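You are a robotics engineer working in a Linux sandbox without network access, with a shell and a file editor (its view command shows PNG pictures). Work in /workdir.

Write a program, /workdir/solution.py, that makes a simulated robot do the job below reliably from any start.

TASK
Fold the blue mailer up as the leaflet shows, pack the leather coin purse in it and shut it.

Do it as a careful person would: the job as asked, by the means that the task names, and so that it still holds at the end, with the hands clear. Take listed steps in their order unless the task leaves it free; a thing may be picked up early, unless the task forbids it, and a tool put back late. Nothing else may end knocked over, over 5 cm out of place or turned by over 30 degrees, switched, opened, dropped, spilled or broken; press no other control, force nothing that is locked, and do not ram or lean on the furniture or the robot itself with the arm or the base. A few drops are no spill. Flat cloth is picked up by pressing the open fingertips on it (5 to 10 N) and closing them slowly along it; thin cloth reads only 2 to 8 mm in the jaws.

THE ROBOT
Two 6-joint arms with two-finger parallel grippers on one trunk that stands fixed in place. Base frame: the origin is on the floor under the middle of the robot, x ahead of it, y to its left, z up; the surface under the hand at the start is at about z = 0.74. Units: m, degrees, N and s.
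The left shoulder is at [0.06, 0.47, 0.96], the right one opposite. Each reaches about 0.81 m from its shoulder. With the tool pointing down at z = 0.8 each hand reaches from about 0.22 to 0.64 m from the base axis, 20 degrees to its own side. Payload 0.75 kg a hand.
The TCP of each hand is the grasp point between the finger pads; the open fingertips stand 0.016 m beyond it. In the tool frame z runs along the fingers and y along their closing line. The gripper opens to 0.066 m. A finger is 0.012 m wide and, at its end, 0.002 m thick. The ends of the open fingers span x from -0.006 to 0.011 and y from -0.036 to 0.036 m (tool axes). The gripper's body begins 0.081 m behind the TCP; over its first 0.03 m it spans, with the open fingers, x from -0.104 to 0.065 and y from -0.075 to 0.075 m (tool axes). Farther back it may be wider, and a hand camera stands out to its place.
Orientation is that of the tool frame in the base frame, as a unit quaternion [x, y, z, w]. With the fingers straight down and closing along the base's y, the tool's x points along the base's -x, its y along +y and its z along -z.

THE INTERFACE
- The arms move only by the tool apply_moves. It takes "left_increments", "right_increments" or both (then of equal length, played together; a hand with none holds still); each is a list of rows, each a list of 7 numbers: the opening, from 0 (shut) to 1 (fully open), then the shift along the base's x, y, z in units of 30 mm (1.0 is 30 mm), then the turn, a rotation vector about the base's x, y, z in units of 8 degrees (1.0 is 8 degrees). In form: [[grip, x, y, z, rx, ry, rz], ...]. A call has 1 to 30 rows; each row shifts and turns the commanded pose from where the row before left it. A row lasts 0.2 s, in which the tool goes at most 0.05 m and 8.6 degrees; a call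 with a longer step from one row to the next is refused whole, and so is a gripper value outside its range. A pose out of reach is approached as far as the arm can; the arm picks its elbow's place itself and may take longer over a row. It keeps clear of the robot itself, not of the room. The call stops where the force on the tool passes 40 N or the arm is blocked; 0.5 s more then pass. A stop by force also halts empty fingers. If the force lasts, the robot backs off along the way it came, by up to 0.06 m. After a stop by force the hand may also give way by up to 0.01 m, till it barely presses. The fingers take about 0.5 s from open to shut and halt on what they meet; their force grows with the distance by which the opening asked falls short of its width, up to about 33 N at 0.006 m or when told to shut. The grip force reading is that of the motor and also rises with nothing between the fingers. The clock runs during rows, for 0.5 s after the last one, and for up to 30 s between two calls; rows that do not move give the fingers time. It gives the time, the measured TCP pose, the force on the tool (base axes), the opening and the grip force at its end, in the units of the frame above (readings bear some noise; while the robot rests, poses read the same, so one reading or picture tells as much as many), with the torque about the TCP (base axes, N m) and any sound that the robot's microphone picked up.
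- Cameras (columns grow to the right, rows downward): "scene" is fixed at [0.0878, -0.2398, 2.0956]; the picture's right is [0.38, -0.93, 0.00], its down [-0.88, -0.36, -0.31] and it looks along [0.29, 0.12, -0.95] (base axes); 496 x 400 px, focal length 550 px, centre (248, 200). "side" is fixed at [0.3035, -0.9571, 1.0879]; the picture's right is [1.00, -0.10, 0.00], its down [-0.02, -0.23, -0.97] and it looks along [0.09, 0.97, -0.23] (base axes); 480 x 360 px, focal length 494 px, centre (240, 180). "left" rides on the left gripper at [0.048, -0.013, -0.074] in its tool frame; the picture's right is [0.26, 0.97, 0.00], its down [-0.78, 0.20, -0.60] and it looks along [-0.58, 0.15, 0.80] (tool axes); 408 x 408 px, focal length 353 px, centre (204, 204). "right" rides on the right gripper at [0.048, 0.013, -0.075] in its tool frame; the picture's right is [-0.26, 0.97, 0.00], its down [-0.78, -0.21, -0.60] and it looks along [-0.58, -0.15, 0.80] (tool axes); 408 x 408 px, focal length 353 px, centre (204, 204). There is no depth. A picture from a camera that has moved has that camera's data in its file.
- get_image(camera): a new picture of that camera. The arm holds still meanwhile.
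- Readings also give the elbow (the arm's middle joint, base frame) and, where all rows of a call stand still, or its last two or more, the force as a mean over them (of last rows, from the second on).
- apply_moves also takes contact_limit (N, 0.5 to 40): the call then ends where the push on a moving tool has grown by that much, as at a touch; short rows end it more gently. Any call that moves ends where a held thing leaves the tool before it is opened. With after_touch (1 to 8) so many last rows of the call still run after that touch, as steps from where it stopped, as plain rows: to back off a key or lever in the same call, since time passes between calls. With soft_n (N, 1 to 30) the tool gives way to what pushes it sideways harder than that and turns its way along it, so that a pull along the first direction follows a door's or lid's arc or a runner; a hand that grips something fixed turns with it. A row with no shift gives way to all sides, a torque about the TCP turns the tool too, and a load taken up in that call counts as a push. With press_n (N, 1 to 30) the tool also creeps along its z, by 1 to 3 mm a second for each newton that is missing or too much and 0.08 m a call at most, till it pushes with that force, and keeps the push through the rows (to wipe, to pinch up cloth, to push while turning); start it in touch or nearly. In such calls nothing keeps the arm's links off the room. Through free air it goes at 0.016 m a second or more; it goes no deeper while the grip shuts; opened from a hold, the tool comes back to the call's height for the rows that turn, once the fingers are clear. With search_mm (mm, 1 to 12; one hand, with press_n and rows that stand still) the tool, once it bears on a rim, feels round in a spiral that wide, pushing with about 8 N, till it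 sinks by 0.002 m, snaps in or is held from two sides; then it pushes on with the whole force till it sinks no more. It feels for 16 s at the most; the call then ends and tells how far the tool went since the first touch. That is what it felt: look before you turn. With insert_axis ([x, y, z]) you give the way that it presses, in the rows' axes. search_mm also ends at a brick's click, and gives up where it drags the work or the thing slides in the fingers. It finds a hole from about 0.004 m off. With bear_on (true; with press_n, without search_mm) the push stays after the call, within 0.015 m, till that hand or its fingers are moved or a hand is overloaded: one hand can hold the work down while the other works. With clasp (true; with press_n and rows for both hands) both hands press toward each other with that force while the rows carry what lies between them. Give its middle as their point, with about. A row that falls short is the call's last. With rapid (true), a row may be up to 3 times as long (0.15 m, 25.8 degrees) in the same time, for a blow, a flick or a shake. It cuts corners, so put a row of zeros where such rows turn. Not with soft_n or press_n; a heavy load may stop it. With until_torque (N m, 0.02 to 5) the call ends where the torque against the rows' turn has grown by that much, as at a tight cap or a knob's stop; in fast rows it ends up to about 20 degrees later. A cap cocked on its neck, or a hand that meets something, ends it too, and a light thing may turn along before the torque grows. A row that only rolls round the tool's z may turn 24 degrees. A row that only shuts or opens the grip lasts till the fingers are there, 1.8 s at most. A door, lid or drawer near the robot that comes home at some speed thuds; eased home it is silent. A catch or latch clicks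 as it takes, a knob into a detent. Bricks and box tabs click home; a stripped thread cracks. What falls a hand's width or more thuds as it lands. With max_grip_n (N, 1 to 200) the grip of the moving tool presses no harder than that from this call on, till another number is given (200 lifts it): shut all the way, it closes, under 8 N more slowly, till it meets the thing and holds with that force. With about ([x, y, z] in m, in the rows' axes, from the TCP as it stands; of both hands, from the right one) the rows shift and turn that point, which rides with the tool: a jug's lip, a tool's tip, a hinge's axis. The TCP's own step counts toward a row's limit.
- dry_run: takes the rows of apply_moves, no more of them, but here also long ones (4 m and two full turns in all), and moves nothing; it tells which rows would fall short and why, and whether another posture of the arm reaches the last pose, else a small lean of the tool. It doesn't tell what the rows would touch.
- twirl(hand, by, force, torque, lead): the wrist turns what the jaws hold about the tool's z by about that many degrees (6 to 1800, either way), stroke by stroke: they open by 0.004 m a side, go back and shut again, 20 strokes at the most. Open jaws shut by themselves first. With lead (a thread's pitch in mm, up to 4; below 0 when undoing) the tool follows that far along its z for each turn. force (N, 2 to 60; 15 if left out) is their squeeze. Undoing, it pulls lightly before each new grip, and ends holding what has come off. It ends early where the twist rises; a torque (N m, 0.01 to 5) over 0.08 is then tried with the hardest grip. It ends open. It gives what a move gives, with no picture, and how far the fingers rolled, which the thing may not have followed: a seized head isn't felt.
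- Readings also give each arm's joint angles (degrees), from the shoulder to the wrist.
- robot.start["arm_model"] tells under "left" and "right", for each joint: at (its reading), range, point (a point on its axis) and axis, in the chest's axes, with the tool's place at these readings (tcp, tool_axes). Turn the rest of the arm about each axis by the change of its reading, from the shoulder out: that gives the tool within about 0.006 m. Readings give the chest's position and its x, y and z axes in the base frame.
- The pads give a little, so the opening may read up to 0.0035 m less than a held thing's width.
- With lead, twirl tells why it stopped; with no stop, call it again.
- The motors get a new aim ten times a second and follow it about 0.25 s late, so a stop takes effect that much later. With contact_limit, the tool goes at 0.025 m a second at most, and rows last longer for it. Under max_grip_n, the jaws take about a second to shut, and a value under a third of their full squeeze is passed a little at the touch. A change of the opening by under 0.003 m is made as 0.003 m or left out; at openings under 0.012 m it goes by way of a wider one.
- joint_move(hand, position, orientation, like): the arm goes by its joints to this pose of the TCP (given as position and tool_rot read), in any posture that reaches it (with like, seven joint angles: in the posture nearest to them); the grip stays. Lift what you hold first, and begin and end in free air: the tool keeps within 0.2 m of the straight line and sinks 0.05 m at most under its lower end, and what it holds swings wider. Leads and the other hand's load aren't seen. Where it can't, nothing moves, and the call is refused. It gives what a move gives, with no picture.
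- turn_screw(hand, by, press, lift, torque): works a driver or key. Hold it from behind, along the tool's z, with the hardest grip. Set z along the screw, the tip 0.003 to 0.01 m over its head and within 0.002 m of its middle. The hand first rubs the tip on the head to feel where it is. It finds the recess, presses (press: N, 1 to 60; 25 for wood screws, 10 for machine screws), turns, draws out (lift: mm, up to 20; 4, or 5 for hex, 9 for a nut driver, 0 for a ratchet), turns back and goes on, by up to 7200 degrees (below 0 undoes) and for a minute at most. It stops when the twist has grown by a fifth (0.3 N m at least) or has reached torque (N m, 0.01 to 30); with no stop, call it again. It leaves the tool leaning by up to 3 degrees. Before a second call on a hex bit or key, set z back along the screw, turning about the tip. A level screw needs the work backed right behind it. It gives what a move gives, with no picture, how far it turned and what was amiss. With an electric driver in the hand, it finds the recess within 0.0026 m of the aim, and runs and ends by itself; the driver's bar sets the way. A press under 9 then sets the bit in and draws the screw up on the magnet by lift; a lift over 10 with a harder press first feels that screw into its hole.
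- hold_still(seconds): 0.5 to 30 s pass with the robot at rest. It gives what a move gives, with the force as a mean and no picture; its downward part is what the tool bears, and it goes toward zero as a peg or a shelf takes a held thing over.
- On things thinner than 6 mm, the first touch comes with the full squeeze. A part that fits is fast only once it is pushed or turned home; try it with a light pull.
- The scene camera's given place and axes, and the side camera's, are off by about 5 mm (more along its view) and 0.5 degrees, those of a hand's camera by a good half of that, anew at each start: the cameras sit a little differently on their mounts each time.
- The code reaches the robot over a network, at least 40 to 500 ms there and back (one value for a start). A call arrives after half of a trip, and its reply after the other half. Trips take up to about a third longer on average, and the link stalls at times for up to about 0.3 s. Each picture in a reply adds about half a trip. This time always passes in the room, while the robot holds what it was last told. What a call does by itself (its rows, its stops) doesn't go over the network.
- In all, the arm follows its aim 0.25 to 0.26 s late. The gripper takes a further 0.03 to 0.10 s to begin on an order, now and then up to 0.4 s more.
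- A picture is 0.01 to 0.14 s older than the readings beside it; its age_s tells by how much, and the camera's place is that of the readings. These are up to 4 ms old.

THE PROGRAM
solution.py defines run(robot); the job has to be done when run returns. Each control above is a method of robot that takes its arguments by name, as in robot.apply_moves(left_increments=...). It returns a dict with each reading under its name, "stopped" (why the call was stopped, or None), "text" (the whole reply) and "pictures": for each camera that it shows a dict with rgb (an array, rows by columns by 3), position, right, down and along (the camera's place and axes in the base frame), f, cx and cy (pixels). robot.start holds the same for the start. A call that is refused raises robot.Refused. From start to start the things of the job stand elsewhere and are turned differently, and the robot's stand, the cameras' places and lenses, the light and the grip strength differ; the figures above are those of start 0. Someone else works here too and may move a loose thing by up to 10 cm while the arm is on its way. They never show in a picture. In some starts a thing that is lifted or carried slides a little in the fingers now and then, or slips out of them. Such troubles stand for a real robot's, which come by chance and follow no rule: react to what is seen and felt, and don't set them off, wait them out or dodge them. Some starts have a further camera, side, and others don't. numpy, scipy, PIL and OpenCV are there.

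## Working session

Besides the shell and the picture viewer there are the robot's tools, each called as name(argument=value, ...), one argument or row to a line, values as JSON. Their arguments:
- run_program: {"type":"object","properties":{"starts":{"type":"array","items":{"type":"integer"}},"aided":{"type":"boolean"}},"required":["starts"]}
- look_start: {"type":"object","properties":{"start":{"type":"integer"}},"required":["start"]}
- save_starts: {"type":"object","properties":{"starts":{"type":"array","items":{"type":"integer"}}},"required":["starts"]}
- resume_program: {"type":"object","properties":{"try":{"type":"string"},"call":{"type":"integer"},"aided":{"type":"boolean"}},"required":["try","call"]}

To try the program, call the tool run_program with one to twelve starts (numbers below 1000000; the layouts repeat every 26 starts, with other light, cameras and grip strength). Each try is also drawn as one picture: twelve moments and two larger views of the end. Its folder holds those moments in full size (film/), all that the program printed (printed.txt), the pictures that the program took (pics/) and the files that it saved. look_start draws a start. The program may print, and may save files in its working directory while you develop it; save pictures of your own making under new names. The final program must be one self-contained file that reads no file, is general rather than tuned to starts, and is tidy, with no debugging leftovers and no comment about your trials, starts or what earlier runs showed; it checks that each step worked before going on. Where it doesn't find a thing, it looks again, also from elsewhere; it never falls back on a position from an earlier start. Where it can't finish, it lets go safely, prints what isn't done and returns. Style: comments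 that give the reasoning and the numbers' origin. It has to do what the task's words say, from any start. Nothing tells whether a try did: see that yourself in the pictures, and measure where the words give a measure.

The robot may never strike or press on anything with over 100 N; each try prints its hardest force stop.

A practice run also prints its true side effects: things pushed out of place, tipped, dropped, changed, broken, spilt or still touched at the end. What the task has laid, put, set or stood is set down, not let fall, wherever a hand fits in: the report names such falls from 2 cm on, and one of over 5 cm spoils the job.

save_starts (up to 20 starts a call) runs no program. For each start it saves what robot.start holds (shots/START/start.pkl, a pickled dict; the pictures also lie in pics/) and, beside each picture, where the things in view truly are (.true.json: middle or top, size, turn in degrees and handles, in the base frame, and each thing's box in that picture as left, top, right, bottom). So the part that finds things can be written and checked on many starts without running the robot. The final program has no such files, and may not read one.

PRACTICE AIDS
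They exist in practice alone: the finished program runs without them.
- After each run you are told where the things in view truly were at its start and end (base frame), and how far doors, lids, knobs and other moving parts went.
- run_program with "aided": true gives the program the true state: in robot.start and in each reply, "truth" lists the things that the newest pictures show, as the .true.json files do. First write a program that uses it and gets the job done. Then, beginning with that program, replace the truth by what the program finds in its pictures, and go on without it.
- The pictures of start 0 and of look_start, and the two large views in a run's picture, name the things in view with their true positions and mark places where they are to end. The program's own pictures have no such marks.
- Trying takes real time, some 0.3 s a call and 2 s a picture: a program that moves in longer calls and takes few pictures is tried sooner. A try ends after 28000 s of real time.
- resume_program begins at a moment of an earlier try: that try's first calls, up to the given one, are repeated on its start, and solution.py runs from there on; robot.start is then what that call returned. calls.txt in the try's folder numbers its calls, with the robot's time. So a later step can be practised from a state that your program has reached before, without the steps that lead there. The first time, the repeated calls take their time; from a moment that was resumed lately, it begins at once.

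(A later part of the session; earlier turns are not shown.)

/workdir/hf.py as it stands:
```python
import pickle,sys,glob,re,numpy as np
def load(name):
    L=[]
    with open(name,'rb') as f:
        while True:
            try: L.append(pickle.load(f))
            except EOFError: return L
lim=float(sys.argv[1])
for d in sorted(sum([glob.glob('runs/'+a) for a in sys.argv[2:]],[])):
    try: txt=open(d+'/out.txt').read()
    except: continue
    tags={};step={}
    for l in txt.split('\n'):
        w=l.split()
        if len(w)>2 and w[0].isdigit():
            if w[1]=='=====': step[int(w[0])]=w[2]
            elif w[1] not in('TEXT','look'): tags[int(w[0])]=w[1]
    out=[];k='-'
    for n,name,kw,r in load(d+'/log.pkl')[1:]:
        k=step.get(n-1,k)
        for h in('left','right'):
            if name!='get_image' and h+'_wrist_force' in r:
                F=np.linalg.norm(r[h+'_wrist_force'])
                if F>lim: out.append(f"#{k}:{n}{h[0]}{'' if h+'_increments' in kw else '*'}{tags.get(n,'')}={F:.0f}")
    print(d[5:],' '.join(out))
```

run_program(
  starts=[2991,2994,2996,2998,3002,3004,3006,3011],
  aided=true,
)

```text
start 2991: the program ran to its end; ended at 1148 s after 534 calls; force stops 0; side effects: none; picture: runs/085_start2991/film.png
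truly, at the start (base frame, m): blue mailer middle [0.356, 0.167, 0.741], turned -78.0 degrees; leather coin purse middle [0.426, -0.078, 0.752], turned -35.0 degrees; blue mailer inside top [0.36, 0.168, 0.742], turned -78.0 degrees; blue mailer right inner wall middle [0.39, 0.008, 0.741], turned to 0.0 degrees (shut 90.0, open 0.0); blue mailer right wall top middle [0.385, 0.033, 0.741], turned to 0.0 degrees (shut 90.0, open 0.0); blue mailer right front ear middle [0.306, 0.048, 0.741], turned to -0.0 degrees (shut 90.0, open 0.0); blue mailer right outer wall middle [0.379, 0.059, 0.741], turned to -0.0 degrees (shut 90.0, open 0.0); blue mailer left back ear middle [0.406, 0.286, 0.741], turned to 0.0 degrees (shut 90.0, open 0.0); blue mailer left outer wall middle [0.334, 0.276, 0.741], turned to -0.0 degrees (shut 90.0, open 0.0); blue mailer left wall top middle [0.328, 0.302, 0.741], turned to -0.0 degrees (shut 90.0, open 0.0); blue mailer left inner wall middle [0.323, 0.327, 0.741], turned to 0.0 degrees (shut 90.0, open 0.0); blue mailer back wall middle [0.43, 0.183, 0.741], turned to -0.0 degrees (shut 90.0, open 0.0); blue mailer right back ear middle [0.45, 0.079, 0.741], turned to 0.0 degrees (shut 90.0, open 0.0); blue mailer left lid wing middle [0.484, 0.291, 0.741], turned to 0.0 degrees (shut 90.0, open 0.0); blue mailer left front ear middle [0.263, 0.256, 0.741], turned to -0.0 degrees (shut 90.0, open 0.0); blue mailer lid middle [0.502, 0.198, 0.741], turned to -0.0 degrees (shut 90.0, open 0.0)
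truly, at the end (base frame, m): blue mailer middle [0.402, -0.001, 0.741], turned -90.0 degrees; leather coin purse middle [0.405, 0.0, 0.754], turned -91.0 degrees; blue mailer inside top [0.406, -0.001, 0.742], turned -90.0 degrees; blue mailer left wall top middle [0.402, 0.083, 0.789], turned to 84.9 degrees (shut 90.0, open 0.0); blue mailer right wall top middle [0.402, -0.086, 0.788], turned to 95.3 degrees (shut 90.0, open 0.0); blue mailer left front ear middle [0.372, 0.083, 0.764], turned to 89.4 degrees (shut 90.0, open 0.0); blue mailer right front ear middle [0.373, -0.086, 0.764], turned to 89.4 degrees (shut 90.0, open 0.0); blue mailer left outer wall middle [0.402, 0.086, 0.765], turned to 89.4 degrees (shut 90.0, open 0.0); blue mailer right outer wall middle [0.402, -0.089, 0.765], turned to 89.4 degrees (shut 90.0, open 0.0); blue mailer left inner wall middle [0.402, 0.08, 0.766], turned to 94.2 degrees (shut 90.0, open 0.0); blue mailer left lid wing middle [0.401, 0.074, 0.77], turned to 96.3 degrees (shut 90.0, open 0.0); blue mailer right inner wall middle [0.402, -0.083, 0.765], turned to 83.8 degrees (shut 90.0, open 0.0); blue mailer right lid wing middle [0.402, -0.078, 0.769], turned to 92.4 degrees (shut 90.0, open 0.0); blue mailer left back ear middle [0.431, 0.083, 0.763], turned to 89.4 degrees (shut 90.0, open 0.0); blue mailer right back ear middle [0.431, -0.086, 0.763], turned to 89.4 degrees (shut 90.0, open 0.0); blue mailer lid middle [0.402, -0.001, 0.787], turned to 91.2 degrees (shut 90.0, open 0.0)
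truly, parts that move: blue mailer right inner wall turns from 90 (shut) to 0 (open) degrees: 0 at the start, 0 to 107.9 on the way, 83.8 at the end; blue mailer right wall top turns from 90 (shut) to 0 (open) degrees: 0 at the start, -0.1 to 101.3 on the way, 95.3 at the end; blue mailer right front ear turns from 90 (shut) to 0 (open) degrees: -0 at the start, -14 to 145.5 on the way, 89.4 at the end; blue mailer right outer wall turns from 90 (shut) to 0 (open) degrees: -0 at the start, -0.1 to 90.5 on the way, 89.4 at the end; blue mailer left back ear turns from 90 (shut) to 0 (open) degrees: 0 at the start, -11.6 to 149.8 on the way, 89.4 at the end; blue mailer left outer wall turns from 90 (shut) to 0 (open) degrees: -0 at the start, -0 to 90.6 on the way, 89.4 at the end; blue mailer left wall top turns from 90 (shut) to 0 (open) degrees: -0 at the start, -0.2 to 99.6 on the way, 84.9 at the end; blue mailer left inner wall turns from 90 (shut) to 0 (open) degrees: 0 at the start, -1.5 to 109.4 on the way, 94.2 at the end

start 2994: the program ran to its end; ended at 1108 s after 502 calls; force stops 0; side effects: none; picture: runs/085_start2994/film.png
truly, at the start (base frame, m): blue mailer middle [0.264, 0.137, 0.741], turned -106.0 degrees; leather coin purse middle [0.351, -0.084, 0.752], turned 165.0 degrees; blue mailer inside top [0.268, 0.136, 0.742], turned -106.0 degrees; blue mailer right lid wing middle [0.383, 0.006, 0.741], turned to 0.0 degrees (shut 90.0, open 0.0); blue mailer right back ear middle [0.306, 0.015, 0.741], turned to 0.0 degrees (shut 90.0, open 0.0); blue mailer right inner wall middle [0.219, -0.02, 0.741], turned to 0.0 degrees (shut 90.0, open 0.0); blue mailer right wall top middle [0.226, 0.005, 0.741],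 turned to 0.0 degrees (shut 90.0, open 0.0); blue mailer right outer wall middle [0.233, 0.03, 0.741], turned to -0.0 degrees (shut 90.0, open 0.0); blue mailer left back ear middle [0.363, 0.219, 0.741], turned to 0.0 degrees (shut 90.0, open 0.0); blue mailer left inner wall middle [0.308, 0.294, 0.741], turned to 0.0 degrees (shut 90.0, open 0.0); blue mailer left lid wing middle [0.434, 0.187, 0.741], turned to 0.0 degrees (shut 90.0, open 0.0); blue mailer lid middle [0.407, 0.097, 0.741], turned to -0.0 degrees (shut 90.0, open 0.0); blue mailer left wall top middle [0.301, 0.27, 0.741], turned to -0.0 degrees (shut 90.0, open 0.0); blue mailer back wall middle [0.336, 0.117, 0.741], turned to -0.0 degrees (shut 90.0, open 0.0); blue mailer left outer wall middle [0.294, 0.244, 0.741], turned to -0.0 degrees (shut 90.0, open 0.0); blue mailer tuck flap middle [0.474, 0.077, 0.741], turned to -0.0 degrees (shut 90.0, open 0.0)
truly, at the end (base frame, m): blue mailer middle [0.41, 0.003, 0.741], turned -87.0 degrees; leather coin purse middle [0.41, 0.001, 0.754], turned 92.0 degrees; blue mailer inside top [0.414, 0.003, 0.742], turned -87.0 degrees; blue mailer left wall top middle [0.405, 0.088, 0.789], turned to 95.0 degrees (shut 90.0, open 0.0); blue mailer left front ear middle [0.376, 0.086, 0.764], turned to 89.4 degrees (shut 90.0, open 0.0); blue mailer right wall top middle [0.414, -0.081, 0.789], turned to 95.2 degrees (shut 90.0, open 0.0); blue mailer left outer wall middle [0.405, 0.09, 0.765], turned to 89.4 degrees (shut 90.0, open 0.0); blue mailer left inner wall middle [0.406, 0.084, 0.765], turned to 84.1 degrees (shut 90.0, open 0.0); blue mailer left lid wing middle [0.406, 0.079, 0.77], turned to 94.8 degrees (shut 90.0, open 0.0); blue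 mailer right outer wall middle [0.414, -0.084, 0.765], turned to 89.4 degrees (shut 90.0, open 0.0); blue mailer left back ear middle [0.434, 0.089, 0.763], turned to 89.4 degrees (shut 90.0, open 0.0); blue mailer right inner wall middle [0.414, -0.078, 0.765], turned to 83.9 degrees (shut 90.0, open 0.0); blue mailer right lid wing middle [0.413, -0.073, 0.77], turned to 95.0 degrees (shut 90.0, open 0.0); blue mailer right back ear middle [0.443, -0.08, 0.763], turned to 89.4 degrees (shut 90.0, open 0.0); blue mailer lid middle [0.41, 0.003, 0.787], turned to 91.4 degrees (shut 90.0, open 0.0); blue mailer front wall middle [0.358, 0.001, 0.765], turned to 89.4 degrees (shut 90.0, open 0.0)
truly, parts that move: blue mailer right lid wing turns from 90 (shut) to 0 (open) degrees: 0 at the start, -13.1 to 158.9 on the way, 95 at the end; blue mailer right back ear turns from 90 (shut) to 0 (open) degrees: 0 at the start, -11.1 to 144.1 on the way, 89.4 at the end; blue mailer right inner wall turns from 90 (shut) to 0 (open) degrees: 0 at the start, 0 to 109.8 on the way, 83.9 at the end; blue mailer right wall top turns from 90 (shut) to 0 (open) degrees: 0 at the start, -0.1 to 101.3 on the way, 95.2 at the end; blue mailer right outer wall turns from 90 (shut) to 0 (open) degrees: -0 at the start, -0.1 to 90.7 on the way, 89.4 at the end; blue mailer left back ear turns from 90 (shut) to 0 (open) degrees: 0 at the start, -11.1 to 149.5 on the way, 89.4 at the end; blue mailer left inner wall turns from 90 (shut) to 0 (open) degrees: 0 at the start, -1 to 110 on the way, 84.1 at the end; blue mailer left lid wing turns from 90 (shut) to 0 (open) degrees: 0 at the start, 0 to 159.3 on the way, 94.8 at the end

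start 2996: the program ran to its end; ended at 1188 s after 520 calls; force stops 0; side effects: none; picture: runs/085_start2996/film.png
truly, at the start (base frame, m): blue mailer middle [0.267, 0.173, 0.741], turned -74.0 degrees; leather coin purse middle [0.417, -0.061, 0.752], turned 106.0 degrees; blue mailer inside top [0.271, 0.174, 0.742], turned -74.0 degrees; blue mailer left lid wing middle [0.385, 0.305, 0.741], turned to 0.0 degrees (shut 90.0, open 0.0); blue mailer right inner wall middle [0.312, 0.016, 0.741], turned to 0.0 degrees (shut 90.0, open 0.0); blue mailer right wall top middle [0.305, 0.04, 0.741], turned to -0.0 degrees (shut 90.0, open 0.0); blue mailer left back ear middle [0.308, 0.295, 0.741], turned to 0.0 degrees (shut 90.0, open 0.0); blue mailer right outer wall middle [0.298, 0.066, 0.741], turned to -0.0 degrees (shut 90.0, open 0.0); blue mailer right front ear middle [0.226, 0.05, 0.741], turned to -0.0 degrees (shut 90.0, open 0.0); blue mailer right back ear middle [0.367, 0.091, 0.741], turned to 0.0 degrees (shut 90.0, open 0.0); blue mailer lid middle [0.41, 0.214, 0.741], turned to -0.0 degrees (shut 90.0, open 0.0); blue mailer tuck flap middle [0.478, 0.233, 0.741], turned to -0.0 degrees (shut 90.0, open 0.0); blue mailer left wall top middle [0.229, 0.305, 0.741], turned to 0.0 degrees (shut 90.0, open 0.0); blue mailer left inner wall middle [0.222, 0.33, 0.741], turned to 0.0 degrees (shut 90.0, open 0.0); blue mailer left outer wall middle [0.236, 0.279, 0.741], turned to -0.0 degrees (shut 90.0, open 0.0); blue mailer back wall middle [0.339, 0.193, 0.741], turned to -0.0 degrees (shut 90.0, open 0.0)
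truly, at the end (base frame, m): blue mailer middle [0.417, -0.008, 0.741], turned -86.0 degrees; leather coin purse middle [0.418, -0.009, 0.754], turned 95.0 degrees; blue mailer inside top [0.421, -0.007, 0.742], turned -86.0 degrees; blue mailer left wall top middle [0.411, 0.077, 0.789], turned to 84.0 degrees (shut 90.0, open 0.0); blue mailer left front ear middle [0.382, 0.074, 0.764], turned to 89.4 degrees (shut 90.0, open 0.0); blue mailer right wall top middle [0.423, -0.092, 0.789], turned to 91.0 degrees (shut 90.0, open 0.0); blue mailer left outer wall middle [0.411, 0.079, 0.765], turned to 89.4 degrees (shut 90.0, open 0.0); blue mailer right front ear middle [0.394, -0.094, 0.764], turned to 89.4 degrees (shut 90.0, open 0.0); blue mailer left inner wall middle [0.412, 0.073, 0.766], turned to 95.1 degrees (shut 90.0, open 0.0); blue mailer left lid wing middle [0.412, 0.068, 0.77], turned to 95.2 degrees (shut 90.0, open 0.0); blue mailer right outer wall middle [0.424, -0.095, 0.765], turned to 89.4 degrees (shut 90.0, open 0.0); blue mailer left back ear middle [0.44, 0.079, 0.763], turned to 89.4 degrees (shut 90.0, open 0.0); blue mailer right inner wall middle [0.423, -0.089, 0.766], turned to 88.1 degrees (shut 90.0, open 0.0); blue mailer right lid wing middle [0.422, -0.084, 0.769], turned to 91.8 degrees (shut 90.0, open 0.0); blue mailer right back ear middle [0.452, -0.09, 0.763], turned to 89.4 degrees (shut 90.0, open 0.0); blue mailer lid middle [0.418, -0.008, 0.787], turned to 91.3 degrees (shut 90.0, open 0.0)
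truly, parts that move: blue mailer left lid wing turns from 90 (shut) to 0 (open) degrees: 0 at the start, 0 to 159.2 on the way, 95.2 at the end; blue mailer right inner wall turns from 90 (shut) to 0 (open) degrees: 0 at the start, -0.1 to 109.3 on the way, 88.1 at the end; blue mailer right wall top turns from 90 (shut) to 0 (open) degrees: -0 at the start, -0.1 to 101.1 on the way, 91 at the end; blue mailer left back ear turns from 90 (shut) to 0 (open) degrees: 0 at the start, -11 to 150.5 on the way, 89.4 at the end; blue mailer right outer wall turns from 90 (shut) to 0 (open) degrees: -0 at the start, -0.1 to 90.5 on the way, 89.4 at the end; blue mailer right front ear turns from 90 (shut) to 0 (open) degrees: -0 at the start, -11.2 to 147.4 on the way, 89.4 at the end; blue mailer right back ear turns from 90 (shut) to 0 (open) degrees: 0 at the start, -11 to 147.1 on the way, 89.4 at the end; blue mailer lid turns from 90 (shut) to 0 (open) degrees: -0 at the start, -58 to 91.4 on the way, 91.3 at the end

start 2998: the program ran to its end; ended at 1271 s after 505 calls; force stops 0; side effects: none; picture: runs/085_start2998/film.png
truly, at the start (base frame, m): blue mailer middle [0.266, 0.067, 0.741], turned -118.0 degrees; leather coin purse middle [0.379, -0.189, 0.752], turned 18.0 degrees; blue mailer inside top [0.269, 0.065, 0.742], turned -118.0 degrees; blue mailer right lid wing middle [0.355, -0.087, 0.741], turned to 0.0 degrees (shut 90.0, open 0.0); blue mailer tuck flap middle [0.46, -0.035, 0.741], turned to -0.0 degrees (shut 90.0, open 0.0); blue mailer right back ear middle [0.282, -0.061, 0.741], turned to 0.0 degrees (shut 90.0, open 0.0); blue mailer left outer wall middle [0.317, 0.165, 0.741], turned to -0.0 degrees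 (shut 90.0, open 0.0); blue mailer lid middle [0.398, -0.002, 0.741], turned to -0.0 degrees (shut 90.0, open 0.0); blue mailer left wall top middle [0.33, 0.189, 0.741], turned to -0.0 degrees (shut 90.0, open 0.0); blue mailer left back ear middle [0.38, 0.127, 0.741], turned to 0.0 degrees (shut 90.0, open 0.0); blue mailer left inner wall middle [0.342, 0.211, 0.741], turned to 0.0 degrees (shut 90.0, open 0.0); blue mailer left front ear middle [0.25, 0.195, 0.741], turned to -0.0 degrees (shut 90.0, open 0.0); blue mailer back wall middle [0.332, 0.032, 0.741], turned to -0.0 degrees (shut 90.0, open 0.0); blue mailer front wall middle [0.2, 0.101, 0.741], turned to 0.0 degrees (shut 90.0, open 0.0); blue mailer left lid wing middle [0.443, 0.08, 0.741], turned to 0.0 degrees (shut 90.0, open 0.0); blue mailer right wall top middle [0.202, -0.055, 0.741], turned to 0.0 degrees (shut 90.0, open 0.0)
truly, at the end (base frame, m): blue mailer middle [0.363, 0.005, 0.741], turned -87.0 degrees; leather coin purse middle [0.363, 0.004, 0.754], turned 93.0 degrees; blue mailer inside top [0.367, 0.005, 0.742], turned -87.0 degrees; blue mailer left wall top middle [0.358, 0.09, 0.789], turned to 84.7 degrees (shut 90.0, open 0.0); blue mailer right wall top middle [0.368, -0.079, 0.789], turned to 85.4 degrees (shut 90.0, open 0.0); blue mailer left front ear middle [0.329, 0.088, 0.764], turned to 89.4 degrees (shut 90.0, open 0.0); blue mailer left outer wall middle [0.358, 0.092, 0.765], turned to 89.4 degrees (shut 90.0, open 0.0); blue mailer left inner wall middle [0.358, 0.086, 0.766], turned to 94.4 degrees (shut 90.0, open 0.0); blue mailer left lid wing middle [0.358, 0.081, 0.77], turned to 94.7 degrees (shut 90.0, open 0.0); blue mailer right outer wall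 middle [0.368, -0.082, 0.765], turned to 89.4 degrees (shut 90.0, open 0.0); blue mailer left back ear middle [0.387, 0.091, 0.763], turned to 89.4 degrees (shut 90.0, open 0.0); blue mailer right inner wall middle [0.368, -0.076, 0.766], turned to 93.7 degrees (shut 90.0, open 0.0); blue mailer right lid wing middle [0.367, -0.072, 0.769], turned to 89.4 degrees (shut 90.0, open 0.0); blue mailer right back ear middle [0.397, -0.077, 0.763], turned to 89.4 degrees (shut 90.0, open 0.0); blue mailer lid middle [0.363, 0.005, 0.787], turned to 91.4 degrees (shut 90.0, open 0.0); blue mailer front wall middle [0.312, 0.002, 0.765], turned to 89.5 degrees (shut 90.0, open 0.0)
truly, parts that move: blue mailer right lid wing turns from 90 (shut) to 0 (open) degrees: 0 at the start, -14.4 to 158.2 on the way, 89.4 at the end; blue mailer tuck flap turns from 90 (shut) to 0 (open) degrees: -0 at the start, -22 to 126.8 on the way, 88 at the end; blue mailer right back ear turns from 90 (shut) to 0 (open) degrees: 0 at the start, -25.3 to 146.4 on the way, 89.4 at the end; blue mailer left outer wall turns from 90 (shut) to 0 (open) degrees: -0 at the start, -0 to 90.5 on the way, 89.4 at the end; blue mailer lid turns from 90 (shut) to 0 (open) degrees: -0 at the start, -60.4 to 91.5 on the way, 91.4 at the end; blue mailer left wall top turns from 90 (shut) to 0 (open) degrees: -0 at the start, -0.2 to 100.4 on the way, 84.7 at the end; blue mailer left back ear turns from 90 (shut) to 0 (open) degrees: 0 at the start, -25.3 to 150.1 on the way, 89.4 at the end; blue mailer left inner wall turns from 90 (shut) to 0 (open) degrees: 0 at the start, -1.5 to 109.6 on the way, 94.4 at the end

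start 3002: the program ran to its end; ended at 1102 s after 499 calls; force stops 0; side effects: none; picture: runs/085_start3002/film.png
truly, at the start (base frame, m): blue mailer middle [0.422, 0.101, 0.741], turned -62.0 degrees; leather coin purse middle [0.433, -0.148, 0.752], turned -172.0 degrees; blue mailer inside top [0.425, 0.103, 0.742], turned -62.0 degrees; blue mailer left outer wall middle [0.37, 0.199, 0.741], turned to -0.0 degrees (shut 90.0, open 0.0); blue mailer left wall top middle [0.357, 0.223, 0.741], turned to -0.0 degrees (shut 90.0, open 0.0); blue mailer left back ear middle [0.437, 0.229, 0.741], turned to 0.0 degrees (shut 90.0, open 0.0); blue mailer left front ear middle [0.307, 0.16, 0.741], turned to -0.0 degrees (shut 90.0, open 0.0); blue mailer left inner wall middle [0.345, 0.246, 0.741], turned to 0.0 degrees (shut 90.0, open 0.0); blue mailer back wall middle [0.488, 0.136, 0.741], turned to -0.0 degrees (shut 90.0, open 0.0); blue mailer front wall middle [0.356, 0.066, 0.741], turned to 0.0 degrees (shut 90.0, open 0.0); blue mailer left lid wing middle [0.51, 0.255, 0.741], turned to 0.0 degrees (shut 90.0, open 0.0); blue mailer lid middle [0.553, 0.171, 0.741], turned to -0.0 degrees (shut 90.0, open 0.0); blue mailer right outer wall middle [0.474, 0.003, 0.741], turned to -0.0 degrees (shut 90.0, open 0.0); blue mailer right back ear middle [0.536, 0.042, 0.741], turned to 0.0 degrees (shut 90.0, open 0.0); blue mailer right front ear middle [0.406, -0.027, 0.741], turned to -0.0 degrees (shut 90.0, open 0.0); blue mailer right wall top middle [0.486, -0.02, 0.741], turned to -0.0 degrees (shut 90.0, open 0.0)
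truly, at the end (base frame, m): blue mailer middle [0.424, -0.005, 0.741], turned -87.0 degrees; leather coin purse middle [0.426, 0.005, 0.754], turned -88.0 degrees; blue mailer inside top [0.428, -0.004, 0.742], turned -87.0 degrees; blue mailer left wall top middle [0.42, 0.08, 0.789], turned to 95.1 degrees (shut 90.0, open 0.0); blue mailer right wall top middle [0.427, -0.089, 0.789], turned to 86.2 degrees (shut 90.0, open 0.0); blue mailer left front ear middle [0.39, 0.078, 0.764], turned to 89.4 degrees (shut 90.0, open 0.0); blue mailer right front ear middle [0.398, -0.09, 0.764], turned to 89.4 degrees (shut 90.0, open 0.0); blue mailer left outer wall middle [0.42, 0.083, 0.765], turned to 89.4 degrees (shut 90.0, open 0.0); blue mailer left inner wall middle [0.42, 0.077, 0.765], turned to 84.0 degrees (shut 90.0, open 0.0); blue mailer left lid wing middle [0.42, 0.071, 0.77], turned to 94.7 degrees (shut 90.0, open 0.0); blue mailer right outer wall middle [0.428, -0.092, 0.765], turned to 89.4 degrees (shut 90.0, open 0.0); blue mailer right inner wall middle [0.427, -0.086, 0.766], turned to 92.9 degrees (shut 90.0, open 0.0); blue mailer right lid wing middle [0.427, -0.081, 0.769], turned to 92.8 degrees (shut 90.0, open 0.0); blue mailer left back ear middle [0.449, 0.081, 0.763], turned to 89.4 degrees (shut 90.0, open 0.0); blue mailer right back ear middle [0.456, -0.087, 0.763], turned to 89.4 degrees (shut 90.0, open 0.0); blue mailer lid middle [0.424, -0.004, 0.787], turned to 91.3 degrees (shut 90.0, open 0.0)
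truly, parts that move: blue mailer left outer wall turns from 90 (shut) to 0 (open) degrees: -0 at the start, -0 to 90.5 on the way, 89.4 at the end; blue mailer left wall top turns from 90 (shut) to 0 (open) degrees: -0 at the start, -0.4 to 100.3 on the way, 95.1 at the end; blue mailer left back ear turns from 90 (shut) to 0 (open) degrees: 0 at the start, -11.2 to 150.3 on the way, 89.4 at the end; blue mailer left front ear turns from 90 (shut) to 0 (open) degrees: -0 at the start, -12.2 to 147.9 on the way, 89.4 at the end; blue mailer left inner wall turns from 90 (shut) to 0 (open) degrees: 0 at the start, -0.2 to 108.1 on the way, 84 at the end; blue mailer back wall turns from 90 (shut) to 0 (open) degrees: -0 at the start, -0 to 91.6 on the way, 89.5 at the end; blue mailer front wall turns from 90 (shut) to 0 (open) degrees: 0 at the start, 0 to 144.1 on the way, 89.4 at the end; blue mailer left lid wing turns from 90 (shut) to 0 (open) degrees: 0 at the start, 0 to 158.3 on the way, 94.7 at the end

start 3004: the program ran to its end; ended at 1161 s after 516 calls; force stops 0; side effects: none; picture: runs/085_start3004/film.png
truly, at the start (base frame, m): blue mailer middle [0.391, 0.17, 0.741], turned -100.0 degrees; leather coin purse middle [0.518, -0.207, 0.752], turned 94.0 degrees; blue mailer inside top [0.395, 0.169, 0.742], turned -100.0 degrees; blue mailer left wall top middle [0.415, 0.305, 0.741], turned to -0.0 degrees (shut 90.0, open 0.0); blue mailer left outer wall middle [0.41, 0.279, 0.741], turned to -0.0 degrees (shut 90.0, open 0.0); blue mailer left inner wall middle [0.419, 0.331, 0.741], turned to 0.0 degrees (shut 90.0, open 0.0); blue mailer left back ear middle [0.482, 0.262, 0.741], turned to 0.0 degrees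 (shut 90.0, open 0.0); blue mailer left front ear middle [0.337, 0.287, 0.741], turned to -0.0 degrees (shut 90.0, open 0.0); blue mailer back wall middle [0.465, 0.157, 0.741], turned to -0.0 degrees (shut 90.0, open 0.0); blue mailer left lid wing middle [0.555, 0.237, 0.741], turned to 0.0 degrees (shut 90.0, open 0.0); blue mailer front wall middle [0.317, 0.183, 0.741], turned to 0.0 degrees (shut 90.0, open 0.0); blue mailer lid middle [0.537, 0.144, 0.741], turned to -0.0 degrees (shut 90.0, open 0.0); blue mailer right inner wall middle [0.362, 0.009, 0.741], turned to 0.0 degrees (shut 90.0, open 0.0); blue mailer right wall top middle [0.367, 0.034, 0.741], turned to -0.0 degrees (shut 90.0, open 0.0); blue mailer right outer wall middle [0.372, 0.06, 0.741], turned to -0.0 degrees (shut 90.0, open 0.0); blue mailer right front ear middle [0.3, 0.078, 0.741], turned to -0.0 degrees (shut 90.0, open 0.0)
truly, at the end (base frame, m): blue mailer middle [0.397, 0.0, 0.741], turned -89.0 degrees; leather coin purse middle [0.401, 0.0, 0.754], turned 90.0 degrees; blue mailer inside top [0.401, 0.0, 0.742], turned -89.0 degrees; blue mailer left wall top middle [0.397, 0.085, 0.789], turned to 93.1 degrees (shut 90.0, open 0.0); blue mailer right wall top middle [0.398, -0.084, 0.789], turned to 84.1 degrees (shut 90.0, open 0.0); blue mailer right front ear middle [0.369, -0.084, 0.764], turned to 89.4 degrees (shut 90.0, open 0.0); blue mailer left front ear middle [0.367, 0.085, 0.764], turned to 89.4 degrees (shut 90.0, open 0.0); blue mailer left outer wall middle [0.397, 0.088, 0.765], turned to 89.4 degrees (shut 90.0, open 0.0); blue mailer right outer wall middle [0.398, -0.087, 0.765], turned to 89.4 degrees (shut 90.0, open 0.0); blue mailer right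 inner wall middle [0.398, -0.081, 0.766], turned to 95.0 degrees (shut 90.0, open 0.0); blue mailer left inner wall middle [0.397, 0.082, 0.765], turned to 86.0 degrees (shut 90.0, open 0.0); blue mailer left lid wing middle [0.396, 0.076, 0.77], turned to 95.3 degrees (shut 90.0, open 0.0); blue mailer right lid wing middle [0.398, -0.076, 0.77], turned to 94.3 degrees (shut 90.0, open 0.0); blue mailer left back ear middle [0.426, 0.085, 0.763], turned to 89.4 degrees (shut 90.0, open 0.0); blue mailer right back ear middle [0.427, -0.084, 0.763], turned to 89.4 degrees (shut 90.0, open 0.0); blue mailer lid middle [0.398, 0.0, 0.787], turned to 91.4 degrees (shut 90.0, open 0.0)
truly, parts that move: blue mailer left wall top turns from 90 (shut) to 0 (open) degrees: -0 at the start, -0.2 to 98.9 on the way, 93.1 at the end; blue mailer left outer wall turns from 90 (shut) to 0 (open) degrees: -0 at the start, -0 to 90.6 on the way, 89.4 at the end; blue mailer left inner wall turns from 90 (shut) to 0 (open) degrees: 0 at the start, 0 to 110.1 on the way, 86 at the end; blue mailer left back ear turns from 90 (shut) to 0 (open) degrees: 0 at the start, -10.5 to 149.8 on the way, 89.4 at the end; blue mailer left front ear turns from 90 (shut) to 0 (open) degrees: -0 at the start, -15.1 to 148.9 on the way, 89.4 at the end; blue mailer back wall turns from 90 (shut) to 0 (open) degrees: -0 at the start, -0 to 91.6 on the way, 89.6 at the end; blue mailer left lid wing turns from 90 (shut) to 0 (open) degrees: 0 at the start, -0.1 to 159.4 on the way, 95.3 at the end; blue mailer front wall turns from 90 (shut) to 0 (open) degrees: 0 at the start, 0 to 145.5 on the way, 89.5 at the end

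start 3006: the program ran to its end; ended at 1139 s after 527 calls; force stops 0; side effects: none; picture: runs/085_start3006/film.png
truly, at the start (base frame, m): blue mailer middle [0.262, 0.115, 0.741], turned -86.0 degrees; leather coin purse middle [0.414, -0.101, 0.752], turned -91.0 degrees; blue mailer inside top [0.266, 0.115, 0.742], turned -86.0 degrees; blue mailer left lid wing middle [0.406, 0.218, 0.741], turned to 0.0 degrees (shut 90.0, open 0.0); blue mailer left back ear middle [0.328, 0.225, 0.741], turned to 0.0 degrees (shut 90.0, open 0.0); blue mailer right back ear middle [0.342, 0.013, 0.741], turned to 0.0 degrees (shut 90.0, open 0.0); blue mailer right inner wall middle [0.272, -0.048, 0.741], turned to 0.0 degrees (shut 90.0, open 0.0); blue mailer right wall top middle [0.27, -0.023, 0.741], turned to -0.0 degrees (shut 90.0, open 0.0); blue mailer right outer wall middle [0.269, 0.004, 0.741], turned to -0.0 degrees (shut 90.0, open 0.0); blue mailer right lid wing middle [0.418, 0.03, 0.741], turned to 0.0 degrees (shut 90.0, open 0.0); blue mailer left inner wall middle [0.251, 0.278, 0.741], turned to 0.0 degrees (shut 90.0, open 0.0); blue mailer left wall top middle [0.253, 0.252, 0.741], turned to 0.0 degrees (shut 90.0, open 0.0); blue mailer left outer wall middle [0.255, 0.226, 0.741], turned to -0.0 degrees (shut 90.0, open 0.0); blue mailer lid middle [0.41, 0.124, 0.741], turned to -0.0 degrees (shut 90.0, open 0.0); blue mailer back wall middle [0.337, 0.12, 0.741], turned to -0.0 degrees (shut 90.0, open 0.0); blue mailer right front ear middle [0.195, 0.004, 0.741], turned to -0.0 degrees (shut 90.0, open 0.0)
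truly, at the end (base frame, m): blue mailer middle [0.407, 0.004, 0.741], turned -85.0 degrees; leather coin purse middle [0.408, -0.002, 0.754], turned -86.0 degrees; blue mailer inside top [0.411, 0.004, 0.742], turned -85.0 degrees; blue mailer left wall top middle [0.4, 0.088, 0.788], turned to 95.4 degrees (shut 90.0, open 0.0); blue mailer right wall top middle [0.415, -0.08, 0.789], turned to 90.6 degrees (shut 90.0, open 0.0); blue mailer left front ear middle [0.37, 0.085, 0.764], turned to 89.4 degrees (shut 90.0, open 0.0); blue mailer left outer wall middle [0.399, 0.091, 0.765], turned to 89.4 degrees (shut 90.0, open 0.0); blue mailer right front ear middle [0.385, -0.083, 0.764], turned to 89.4 degrees (shut 90.0, open 0.0); blue mailer left inner wall middle [0.4, 0.085, 0.765], turned to 83.7 degrees (shut 90.0, open 0.0); blue mailer left lid wing middle [0.4, 0.079, 0.77], turned to 96.4 degrees (shut 90.0, open 0.0); blue mailer right outer wall middle [0.415, -0.083, 0.765], turned to 89.4 degrees (shut 90.0, open 0.0); blue mailer left back ear middle [0.428, 0.09, 0.763], turned to 89.4 degrees (shut 90.0, open 0.0); blue mailer right inner wall middle [0.414, -0.077, 0.766], turned to 88.5 degrees (shut 90.0, open 0.0); blue mailer right lid wing middle [0.413, -0.072, 0.77], turned to 95.8 degrees (shut 90.0, open 0.0); blue mailer right back ear middle [0.443, -0.078, 0.763], turned to 89.4 degrees (shut 90.0, open 0.0); blue mailer lid middle [0.408, 0.004, 0.787], turned to 91.4 degrees (shut 90.0, open 0.0)
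truly, parts that move: blue mailer left lid wing turns from 90 (shut) to 0 (open) degrees: 0 at the start, -0.2 to 161.3 on the way, 96.4 at the end; blue mailer left back ear turns from 90 (shut) to 0 (open) degrees: 0 at the start, -10.7 to 146.4 on the way, 89.4 at the end; blue mailer right back ear turns from 90 (shut) to 0 (open) degrees: 0 at the start, -10.7 to 150.4 on the way, 89.4 at the end; blue mailer right inner wall turns from 90 (shut) to 0 (open) degrees: 0 at the start, 0 to 110.3 on the way, 88.5 at the end; blue mailer right wall top turns from 90 (shut) to 0 (open) degrees: -0 at the start, -0.1 to 101.2 on the way, 90.6 at the end; blue mailer right outer wall turns from 90 (shut) to 0 (open) degrees: -0 at the start, -0.1 to 90.7 on the way, 89.4 at the end; blue mailer right lid wing turns from 90 (shut) to 0 (open) degrees: 0 at the start, -11.5 to 160.9 on the way, 95.8 at the end; blue mailer left inner wall turns from 90 (shut) to 0 (open) degrees: 0 at the start, 0 to 110 on the way, 83.7 at the end

start 3011: the program ran to its end; ended at 1150 s after 517 calls; force stops 0; side effects: none; picture: runs/085_start3011/film.png
truly, at the start (base frame, m): blue mailer middle [0.407, 0.065, 0.741], turned -110.0 degrees; leather coin purse middle [0.43, -0.26, 0.752], turned -58.0 degrees; blue mailer inside top [0.411, 0.064, 0.742], turned -110.0 degrees; blue mailer right inner wall middle [0.351, -0.089, 0.741], turned to 0.0 degrees (shut 90.0, open 0.0); blue mailer right wall top middle [0.36, -0.064, 0.741], turned to -0.0 degrees (shut 90.0, open 0.0); blue mailer right outer wall middle [0.369, -0.039, 0.741], turned to -0.0 degrees (shut 90.0, open 0.0); blue mailer right front ear middle [0.302, -0.01, 0.741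], turned to -0.0 degrees (shut 90.0, open 0.0); blue mailer right back ear middle [0.44, -0.06, 0.741], turned to 0.0 degrees (shut 90.0, open 0.0); blue mailer front wall middle [0.337, 0.091, 0.741], turned to 0.0 degrees (shut 90.0, open 0.0); blue mailer right lid wing middle [0.516, -0.074, 0.741], turned to 0.0 degrees (shut 90.0, open 0.0); blue mailer left front ear middle [0.374, 0.19, 0.741], turned to -0.0 degrees (shut 90.0, open 0.0); blue mailer left outer wall middle [0.444, 0.17, 0.741], turned to -0.0 degrees (shut 90.0, open 0.0); blue mailer back wall middle [0.477, 0.04, 0.741], turned to -0.0 degrees (shut 90.0, open 0.0); blue mailer left wall top middle [0.453, 0.195, 0.741], turned to -0.0 degrees (shut 90.0, open 0.0); blue mailer left inner wall middle [0.462, 0.219, 0.741], turned to 0.0 degrees (shut 90.0, open 0.0); blue mailer left back ear middle [0.512, 0.14, 0.741], turned to 0.0 degrees (shut 90.0, open 0.0)
truly, at the end (base frame, m): blue mailer middle [0.401, 0.002, 0.741], turned -89.0 degrees; leather coin purse middle [0.404, 0.004, 0.754], turned -89.0 degrees; blue mailer inside top [0.405, 0.002, 0.742], turned -89.0 degrees; blue mailer left wall top middle [0.399, 0.086, 0.789], turned to 85.5 degrees (shut 90.0, open 0.0); blue mailer right wall top middle [0.402, -0.083, 0.788], turned to 95.5 degrees (shut 90.0, open 0.0); blue mailer left front ear middle [0.37, 0.085, 0.764], turned to 89.4 degrees (shut 90.0, open 0.0); blue mailer right front ear middle [0.373, -0.083, 0.764], turned to 89.4 degrees (shut 90.0, open 0.0); blue mailer left outer wall middle [0.399, 0.089, 0.765], turned to 89.4 degrees (shut 90.0, open 0.0); blue mailer right outer wall middle [0.402, -0.086, 0.765], turned to 89.5 degrees (shut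 90.0, open 0.0); blue mailer left inner wall middle [0.4, 0.083, 0.766], turned to 93.6 degrees (shut 90.0, open 0.0); blue mailer left lid wing middle [0.399, 0.077, 0.77], turned to 95.0 degrees (shut 90.0, open 0.0); blue mailer right inner wall middle [0.402, -0.08, 0.765], turned to 83.6 degrees (shut 90.0, open 0.0); blue mailer right lid wing middle [0.402, -0.075, 0.769], turned to 91.4 degrees (shut 90.0, open 0.0); blue mailer left back ear middle [0.428, 0.086, 0.763], turned to 89.4 degrees (shut 90.0, open 0.0); blue mailer right back ear middle [0.431, -0.082, 0.763], turned to 89.4 degrees (shut 90.0, open 0.0); blue mailer lid middle [0.401, 0.002, 0.787], turned to 91.3 degrees (shut 90.0, open 0.0)
truly, parts that move: blue mailer right inner wall turns from 90 (shut) to 0 (open) degrees: 0 at the start, 0 to 108.4 on the way, 83.6 at the end; blue mailer right wall top turns from 90 (shut) to 0 (open) degrees: -0 at the start, -0.1 to 101 on the way, 95.5 at the end; blue mailer right outer wall turns from 90 (shut) to 0 (open) degrees: -0 at the start, -0.1 to 90.7 on the way, 89.5 at the end; blue mailer right front ear turns from 90 (shut) to 0 (open) degrees: -0 at the start, -12.8 to 148.1 on the way, 89.4 at the end; blue mailer right back ear turns from 90 (shut) to 0 (open) degrees: 0 at the start, -7.8 to 151.4 on the way, 89.4 at the end; blue mailer front wall turns from 90 (shut) to 0 (open) degrees: 0 at the start, 0 to 144.4 on the way, 89.4 at the end; blue mailer right lid wing turns from 90 (shut) to 0 (open) degrees: 0 at the start, -10.9 to 159.3 on the way, 91.4 at the end; blue mailer left front ear turns from 90 (shut) to 0 (open) degrees: -0 at the start, -12.8 to 144.9 on the way, 89.4 at the end
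```

```bash
cd /workdir; for d in runs/085_*; do echo "== $d"; sed -n '/===== 10/,/===== 12/p' $d/out.txt | grep -E "light|slid|click|pressed|MISHAP" | sed -E 's/ at \[[^]]*\] err \[[^]]*\] F \[[^]]*\]//; s/\|.*//' | cut -c1-60 | tr '\n' ';'; echo; grep -E "MISHAP|RESCUE|FAILED" $d/out.txt; done; python3 hf.py 30 '085_*' | cut -c1-250
```

```text
== runs/085_start2991
340 light l w7.6 g5 back=82 LI=108 LT=73 lid=-3 ;341 slid l w7.8 g5 LI=102 LT=78 ;349 pressed l w3.4 g0 LI=100 lid=-5 ;352 TEXT ['heard: click'];352 pressed l w3.4 g0 LI=95 LT=84 ;378 light r w7.3 g9 RI=107 RT=73 ;379 TEXT ['heard: click'];379 slid r w7.6 g10 RI=94 RT=86 ;383 pressed r w3.1 g0 back=89 RI=83 RT=96 ;
== runs/085_start2994
321 light l w7.6 g5 LI=108 LT=72 lid=-4 ;322 TEXT ['heard: click'];322 slid l w7.8 g6 back=84 front=88 LI=96 LT=84 ;326 pressed l w3.5 g0 LBE=91 LI=84 LT=95 ;351 light r w7.2 g14 RI=107 RT=73 ;352 TEXT ['heard: click'];352 slid r w7.3 g15 RI=95 RT=86 ;356 pressed r w2.5 g0 RI=83 RT=96 ;
== runs/085_start2996
342 light l w7.6 g5 back=82 LI=108 LT=72 lid=-4 ;343 slid l w7.8 g6 LI=100 LT=80 ;351 pressed l w2.3 g0 LI=96 LT=82 lid=-6 ;354 pressed l w2.5 g0 LT=84 ;355 TEXT ['heard: click'];380 light r w6.9 g24 RI=108 RT=73 ;381 slid r w6.9 g25 RI=105 RT=75 ;388 TEXT ['heard: click'];388 pressed r w3.2 g0 RI=88 RT=91 ;
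== runs/085_start2998
331 light l w6.8 g24 LI=107 LT=73 ;332 slid l w6.8 g26 LI=106 LT=75 ;339 TEXT ['heard: click'];339 pressed l w3.3 g0 LI=95 LT=84 ;365 light r w7.7 g5 RI=107 RT=73 ;366 TEXT ['heard: click'];366 slid r w7.7 g6 RI=95 RT=86 ;370 pressed r w3.3 g0  ;
== runs/085_start3002
329 light l w7.2 g17 LI=106 LT=74 ;330 TEXT ['heard: click'];330 slid l w7.2 g17 LI=94 LT=86 ;334 pressed l w2.3 g0 LI=84 LT=95 lid=-7 ;360 light r w7.2 g16 RI=103 RT=78 ;361 TEXT ['heard: click'];361 slid r w7.2 g15 RI=94 RT=86 ;365 pressed r w2.3 g0  ;
== runs/085_start3004
332 light l w7.5 g8 LI=108 LT=72 ;333 TEXT ['heard: click'];333 slid l w6.8 g27 LBE=89 LI=96 LT=85 ;337 pressed l w3.5 g0 LI=86 LT=93 ;363 light r w7.7 g5 RI=108 RT=72 ;364 TEXT ['heard: click'];364 slid r w7.9 g5 RI=95 RT=85 ;368 pressed r w3.5 g0  ;
== runs/085_start3006
322 light l w7.5 g5 back=82 LI=107 LT=73 lid=-2 ;323 slid l w7.8 g5 LI=103 LT=77 ;331 pressed l w4.1 g0 lid=-4 ;334 pressed l w3.7 g0 LI=99 LT=80 ;357 light l w7.5 g7 back=91 LT=82 ;358 TEXT ['heard: click'];358 slid l w7.8 g8 LI=96 LT=85 ;362 pressed l w3.4 g1 front=88? LI=83 LT=96 ;388 light r w7.5 g5 RI=108 RT=72 ;389 TEXT ['heard: click'];389 slid r w7.8 g6 RI=94 RT=87 ;393 pressed r w3.4 g0 RI=88 RT=91 ;
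== runs/085_start3011
332 light l w7.6 g5 LI=107 LT=73 RW=0 ;333 TEXT ['heard: click'];333 slid l w7.6 g6 back=84 front=88 LI=94 LT=86 ;337 pressed l w2.7 g0 back=88 LO=90 lid=-9 ;364 light r w7.2 g14 RI=108 RT=72 ;365 TEXT ['heard: click'];365 slid r w7.4 g14 RI=95 RT=85 ;369 pressed r w2.7 g0 RI=84 RT=96 ;
085_start2991 #5:185rhold=32 #5:188r*=32 #5:189r*under=32 #5:190r*folded=31 #5:191r*folded=32 #5:192r*=32 #5:193r*=33 #10:352lpressed=36
085_start2994 #2:110rhold=31
085_start2996 #2:116rhold=31 #5:187rhold=31 #5:190r*=32 #5:191r*under=31 #5:192r*folded=31 #5:193r*folded=31 #5:194r*=32 #5:195r*=31
085_start2998 #2:113rhold=32 #2:116r*=31 #2:117r*under=30 #2:118r*=31 #2:119r*folded=31 #2:120r*folded=30 #2:121r*=30 #2:122r*=31 #5:182rhold=30 #5:185r*=30 #5:186r*under=30 #5:188r*folded=30 #5:189r*=31 #5:190r*=31
085_start3002 
085_start3004 #2:121rhold=34 #2:124r*=33 #2:125r*under=34 #2:126r*=32 #2:127r*folded=33 #2:128r*folded=32 #2:129r*=31 #2:130r*=33 #5:192rhold=30
085_start3006 #3:142r*=30 #5:187r*folded=30 #5:188r*=30 #5:189r*=30 #10:334lpressed=33
085_start3011 
```

```bash
cd /workdir; for d in 2991 2996 3006 2994 3002; do echo "== $d"; sed -n '/===== 10/,/===== 11/p' runs/085_start$d/out.txt | grep -v -E "down l|TEXT" | cut -c1-170 | head -12; done
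```

```text
== 2991
324 ===== 10 the left wall rolled and locked t=729
328 hold r at [60.9 54.3 60.5] err [ 4.9 -0.9 -2. ] F [-8. 13.  6.] w1.4 g28 back=84 lid=-5 | 403 -8 -89.0 
330 look [-0.7  0.8  0.1]  |  3.9s
332 over l at [-68.9 -17.8  49.2] err [-1.4  0.2 -0.8] F [-11.  -9.   5.] w45.1 g1 LFE=90 LI=11 LO=90 LT=65 | 402 -8 -88.8 
337 low l at [-74.1 -15.4  14.6] err [ 2.9 -1.4 -0.4] F [-10.  -8.   5.] w21.0 g1 LI=61 | 403 -11 -87.9 
340 light l at [-82.1 -14.7  15.5] err [ 0.9 -0.7  0.5] F [ 0. -0. -0.] w7.6 g5 back=82 LI=108 LT=73 lid=-3 | 402 -9 -89.0 1
341 slid l at [-82.6 -17.1   2.2] err [ 0.4 -3.1 -6.8] F [ 6.  2. 12.] w7.8 g5 LI=102 LT=78 | 402 -9 -89.2 
347 look [-0.6  0.3  0.1]  |  2.0s
349 pressed l at [-82.7 -17.2  49.5] err [ 0.3 -3.2  0.5] F [ 5.  2. 26.] w3.4 g0 LI=100 lid=-5 | 401 -9 -89.2 
352 pressed l at [-81.1 -17.9  49.3] err [ 1.9 -3.9  0.3] F [10.  6. 34.] w3.4 g0 LI=95 LT=84 | 401 -9 -89.3 
360 look [-0.3  0.2 -0.3]  | back=87? front=89? lid=0? 5.3s
363 look [-0.2  1.1 -0.3]  |  1.8s
== 2996
312 ===== 10 the left wall rolled and locked t=727
316 hold l at [-30.4 -49.8  28.1] err [ 0.6  1.4 -0.9] F [-7. -5.  5.] w1.8 g33 front=89 RT=43? | 428 -1 -89.8 
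318 look [ 0.2  0.3 -0.1]  |  1.6s
326 look [-0.6  0.7 -0.1]  | front=85? RT=42 1.8s
330 hold r at [61.2 53.7 60.4] err [ 5.1 -1.5 -2. ] F [-11.  17.   7.] w1.3 g33 back=85 lid=-5 | 400 -6 -88.8 
332 look [-0.7  1.5 -0.1]  | LT=37? 3.2s
334 over l at [-68.2 -18.6  48.6] err [-0.7 -0.6 -1.4] F [-9. -8.  5.] w44.5 g0 LFE=90 LI=10 LO=90 LT=63 | 398 -7 -88.3 
339 low l at [-75.4 -14.6  15.6] err [ 1.6 -0.6  0.6] F [-6. -6.  6.] w21.0 g0 LBE=89 LFE=89 LI=62 LO=89 | 400 -10 -88.0 
342 light l at [-82.6 -14.6  16. ] err [ 0.4 -0.6  1. ] F [11.  7.  0.] w7.6 g5 back=82 LI=108 LT=72 lid=-4 | 398 -7 -89.6 
343 slid l at [-83.4 -17.8   1.3] err [-0.4 -3.8 -7.7] F [ 5. -1. 11.] w7.8 g6 LI=100 LT=80 | 398 -7 -89.8 
349 look [-1.9  0.8  0.4]  |  2.1s
351 pressed l at [-82.7 -16.4  47.7] err [ 0.3 -2.4 -1.3] F [ 4.  2. 23.] w2.3 g0 LI=96 LT=82 lid=-6 | 396 -7 -89.6 
== 3006
306 ===== 10 the left wall rolled and locked t=680
310 hold r at [61.3 53.6 59.6] err [ 5.3 -1.3 -2.9] F [-8. 15.  7.] w1.4 g33 back=85 lid=-4 | 409 -6 -88.5 
312 look [-0.3  1.2  0. ] LFE+4 |  2.9s
314 over l at [-67.2 -16.6  50.3] err [0.3 1.4 0.3] F [-8. -6.  4.] w44.2 g0 front=83? LBE=97 LFE=94 LI=10 LO=91 LT=60 | 407 -7 -87.8 
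319 low l at [-74.8 -13.6  16.9] err [2.2 0.4 1.9] F [-8. -8.  6.] w21.4 g1 LI=60 | 408 -8 -87.6 
322 light l at [-81.6 -13.7  17.8] err [1.4 0.3 2.8] F [ 5.  1. -0.] w7.5 g5 back=82 LI=107 LT=73 lid=-2 | 406 -6 -89.0 1
323 slid l at [-82.2 -19.    2.2] err [ 0.8 -5.  -6.8] F [11.  5.  9.] w7.8 g5 LI=103 LT=77 | 406 -6 -89.1 
329 look [-0.7 -0.6  0.6] LO-3 RBE+3 | LI=102? LO=89? lid=0 2.1s
331 pressed l at [-82.4 -18.9  47.1] err [ 0.6 -4.9 -1.9] F [ 4.  3. 27.] w4.1 g0 lid=-4 | 404 -7 -88.8 
334 pressed l at [-82.5 -18.3  47.3] err [ 0.5 -4.3 -1.7] F [11.  7. 30.] w3.7 g0 LI=99 LT=80 | 404 -7 -88.9 
342 look [-0.5  1.2  0.1] RBE+3 | lid=1? 6.0s
345 look [-0.6  1.2  0.1]  |  2.1s
== 2994
306 ===== 10 the left wall rolled and locked t=697
310 hold r at [60.  52.8 60.5] err [ 4.  -2.1 -2. ] F [-10.  17.   7.] w1.5 g24 back=86 LT=31? lid=-5 | 415 -7 -89.7 
312 look [ 0.4  0.7 -0.1] RFE+5 | LT=33? 3.5s
314 over l at [-68.9 -18.8  49.1] err [-1.4 -0.8 -0.9] F [-9. -9.  5.] w44.7 g0 front=83? LFE=90 LI=12 LO=90 LT=64 | 414 -8 -89.0 
318 low l at [-74.9 -16.   15.4] err [ 2.1 -2.   0.4] F [-12. -11.   4.] w20.8 g0 front=85 LI=63 LT=97 | 413 -9 -89.4 
321 light l at [-81.8 -14.   17.5] err [ 1.2 -0.   2.5] F [15. 10.  0.] w7.6 g5 LI=108 LT=72 lid=-4 | 413 -8 -90.2 1
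322 slid l at [-84.1 -16.8   2.2] err [-1.1 -2.8 -6.8] F [ 5.  1. 10.] w7.8 g6 back=84 front=88 LI=96 LT=84 | 411 -6 -90.7 
326 pressed l at [-81.4 -13.3  49.1] err [1.6 0.7 0.1] F [11.  7. 26.] w3.5 g0 LBE=91 LI=84 LT=95 | 409 -8 -89.0 
333 look [ 0.8  0.1 -0.1] LFE-5 RFE+4 | back=88? lid=-1? 5.0s
336 look [ 0.6  0.7 -0.2] RFE+5 |  1.7s
336 ===== 11 the right wall rolled and locked t=749
== 3002
314 ===== 10 the left wall rolled and locked t=709
318 hold r at [60.3 54.5 59. ] err [ 4.3 -0.4 -3.5] F [-9. 16.  5.] w1.5 g21 back=85 lid=-5 RW=-2 | 417 -8 -91.4 
320 look [-0.4  1.2 -0.1] LFE+3 |  1.6s
322 over l at [-68.2 -16.6  49.1] err [-0.7  1.4 -0.9] F [-9. -9.  5.] w44.8 g0 LFE=90 LI=14 LO=90 LT=62 | 416 -8 -90.9 
326 low l at [-72.5 -15.2  17.8] err [ 4.5 -1.2  2.8] F [ -9. -11.   5.] w19.8 g2 LI=58 | 417 -12 -89.7 
329 light l at [-82.5 -13.9  18.7] err [0.5 0.1 3.7] F [12. 10. -0.] w7.2 g17 LI=106 LT=74 | 414 -9 -90.5 1
330 slid l at [-81.8 -14.   14.6] err [ 1.2 -0.   5.6] F [ 3.  1. 22.] w7.2 g17 LI=94 LT=86 | 414 -9 -90.4 
334 pressed l at [-83.8 -12.8  48.5] err [-0.8  1.2 -0.5] F [ 5.  3. 23.] w2.3 g0 LI=84 LT=95 lid=-7 | 414 -9 -90.0 
341 look [ 0.7  0.1 -0.1]  | back=88? lid=-1? 8.5s
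344 look [ 0.5  0.8 -0.1]  |  2.2s
344 ===== 11 the right wall rolled and locked t=759
```

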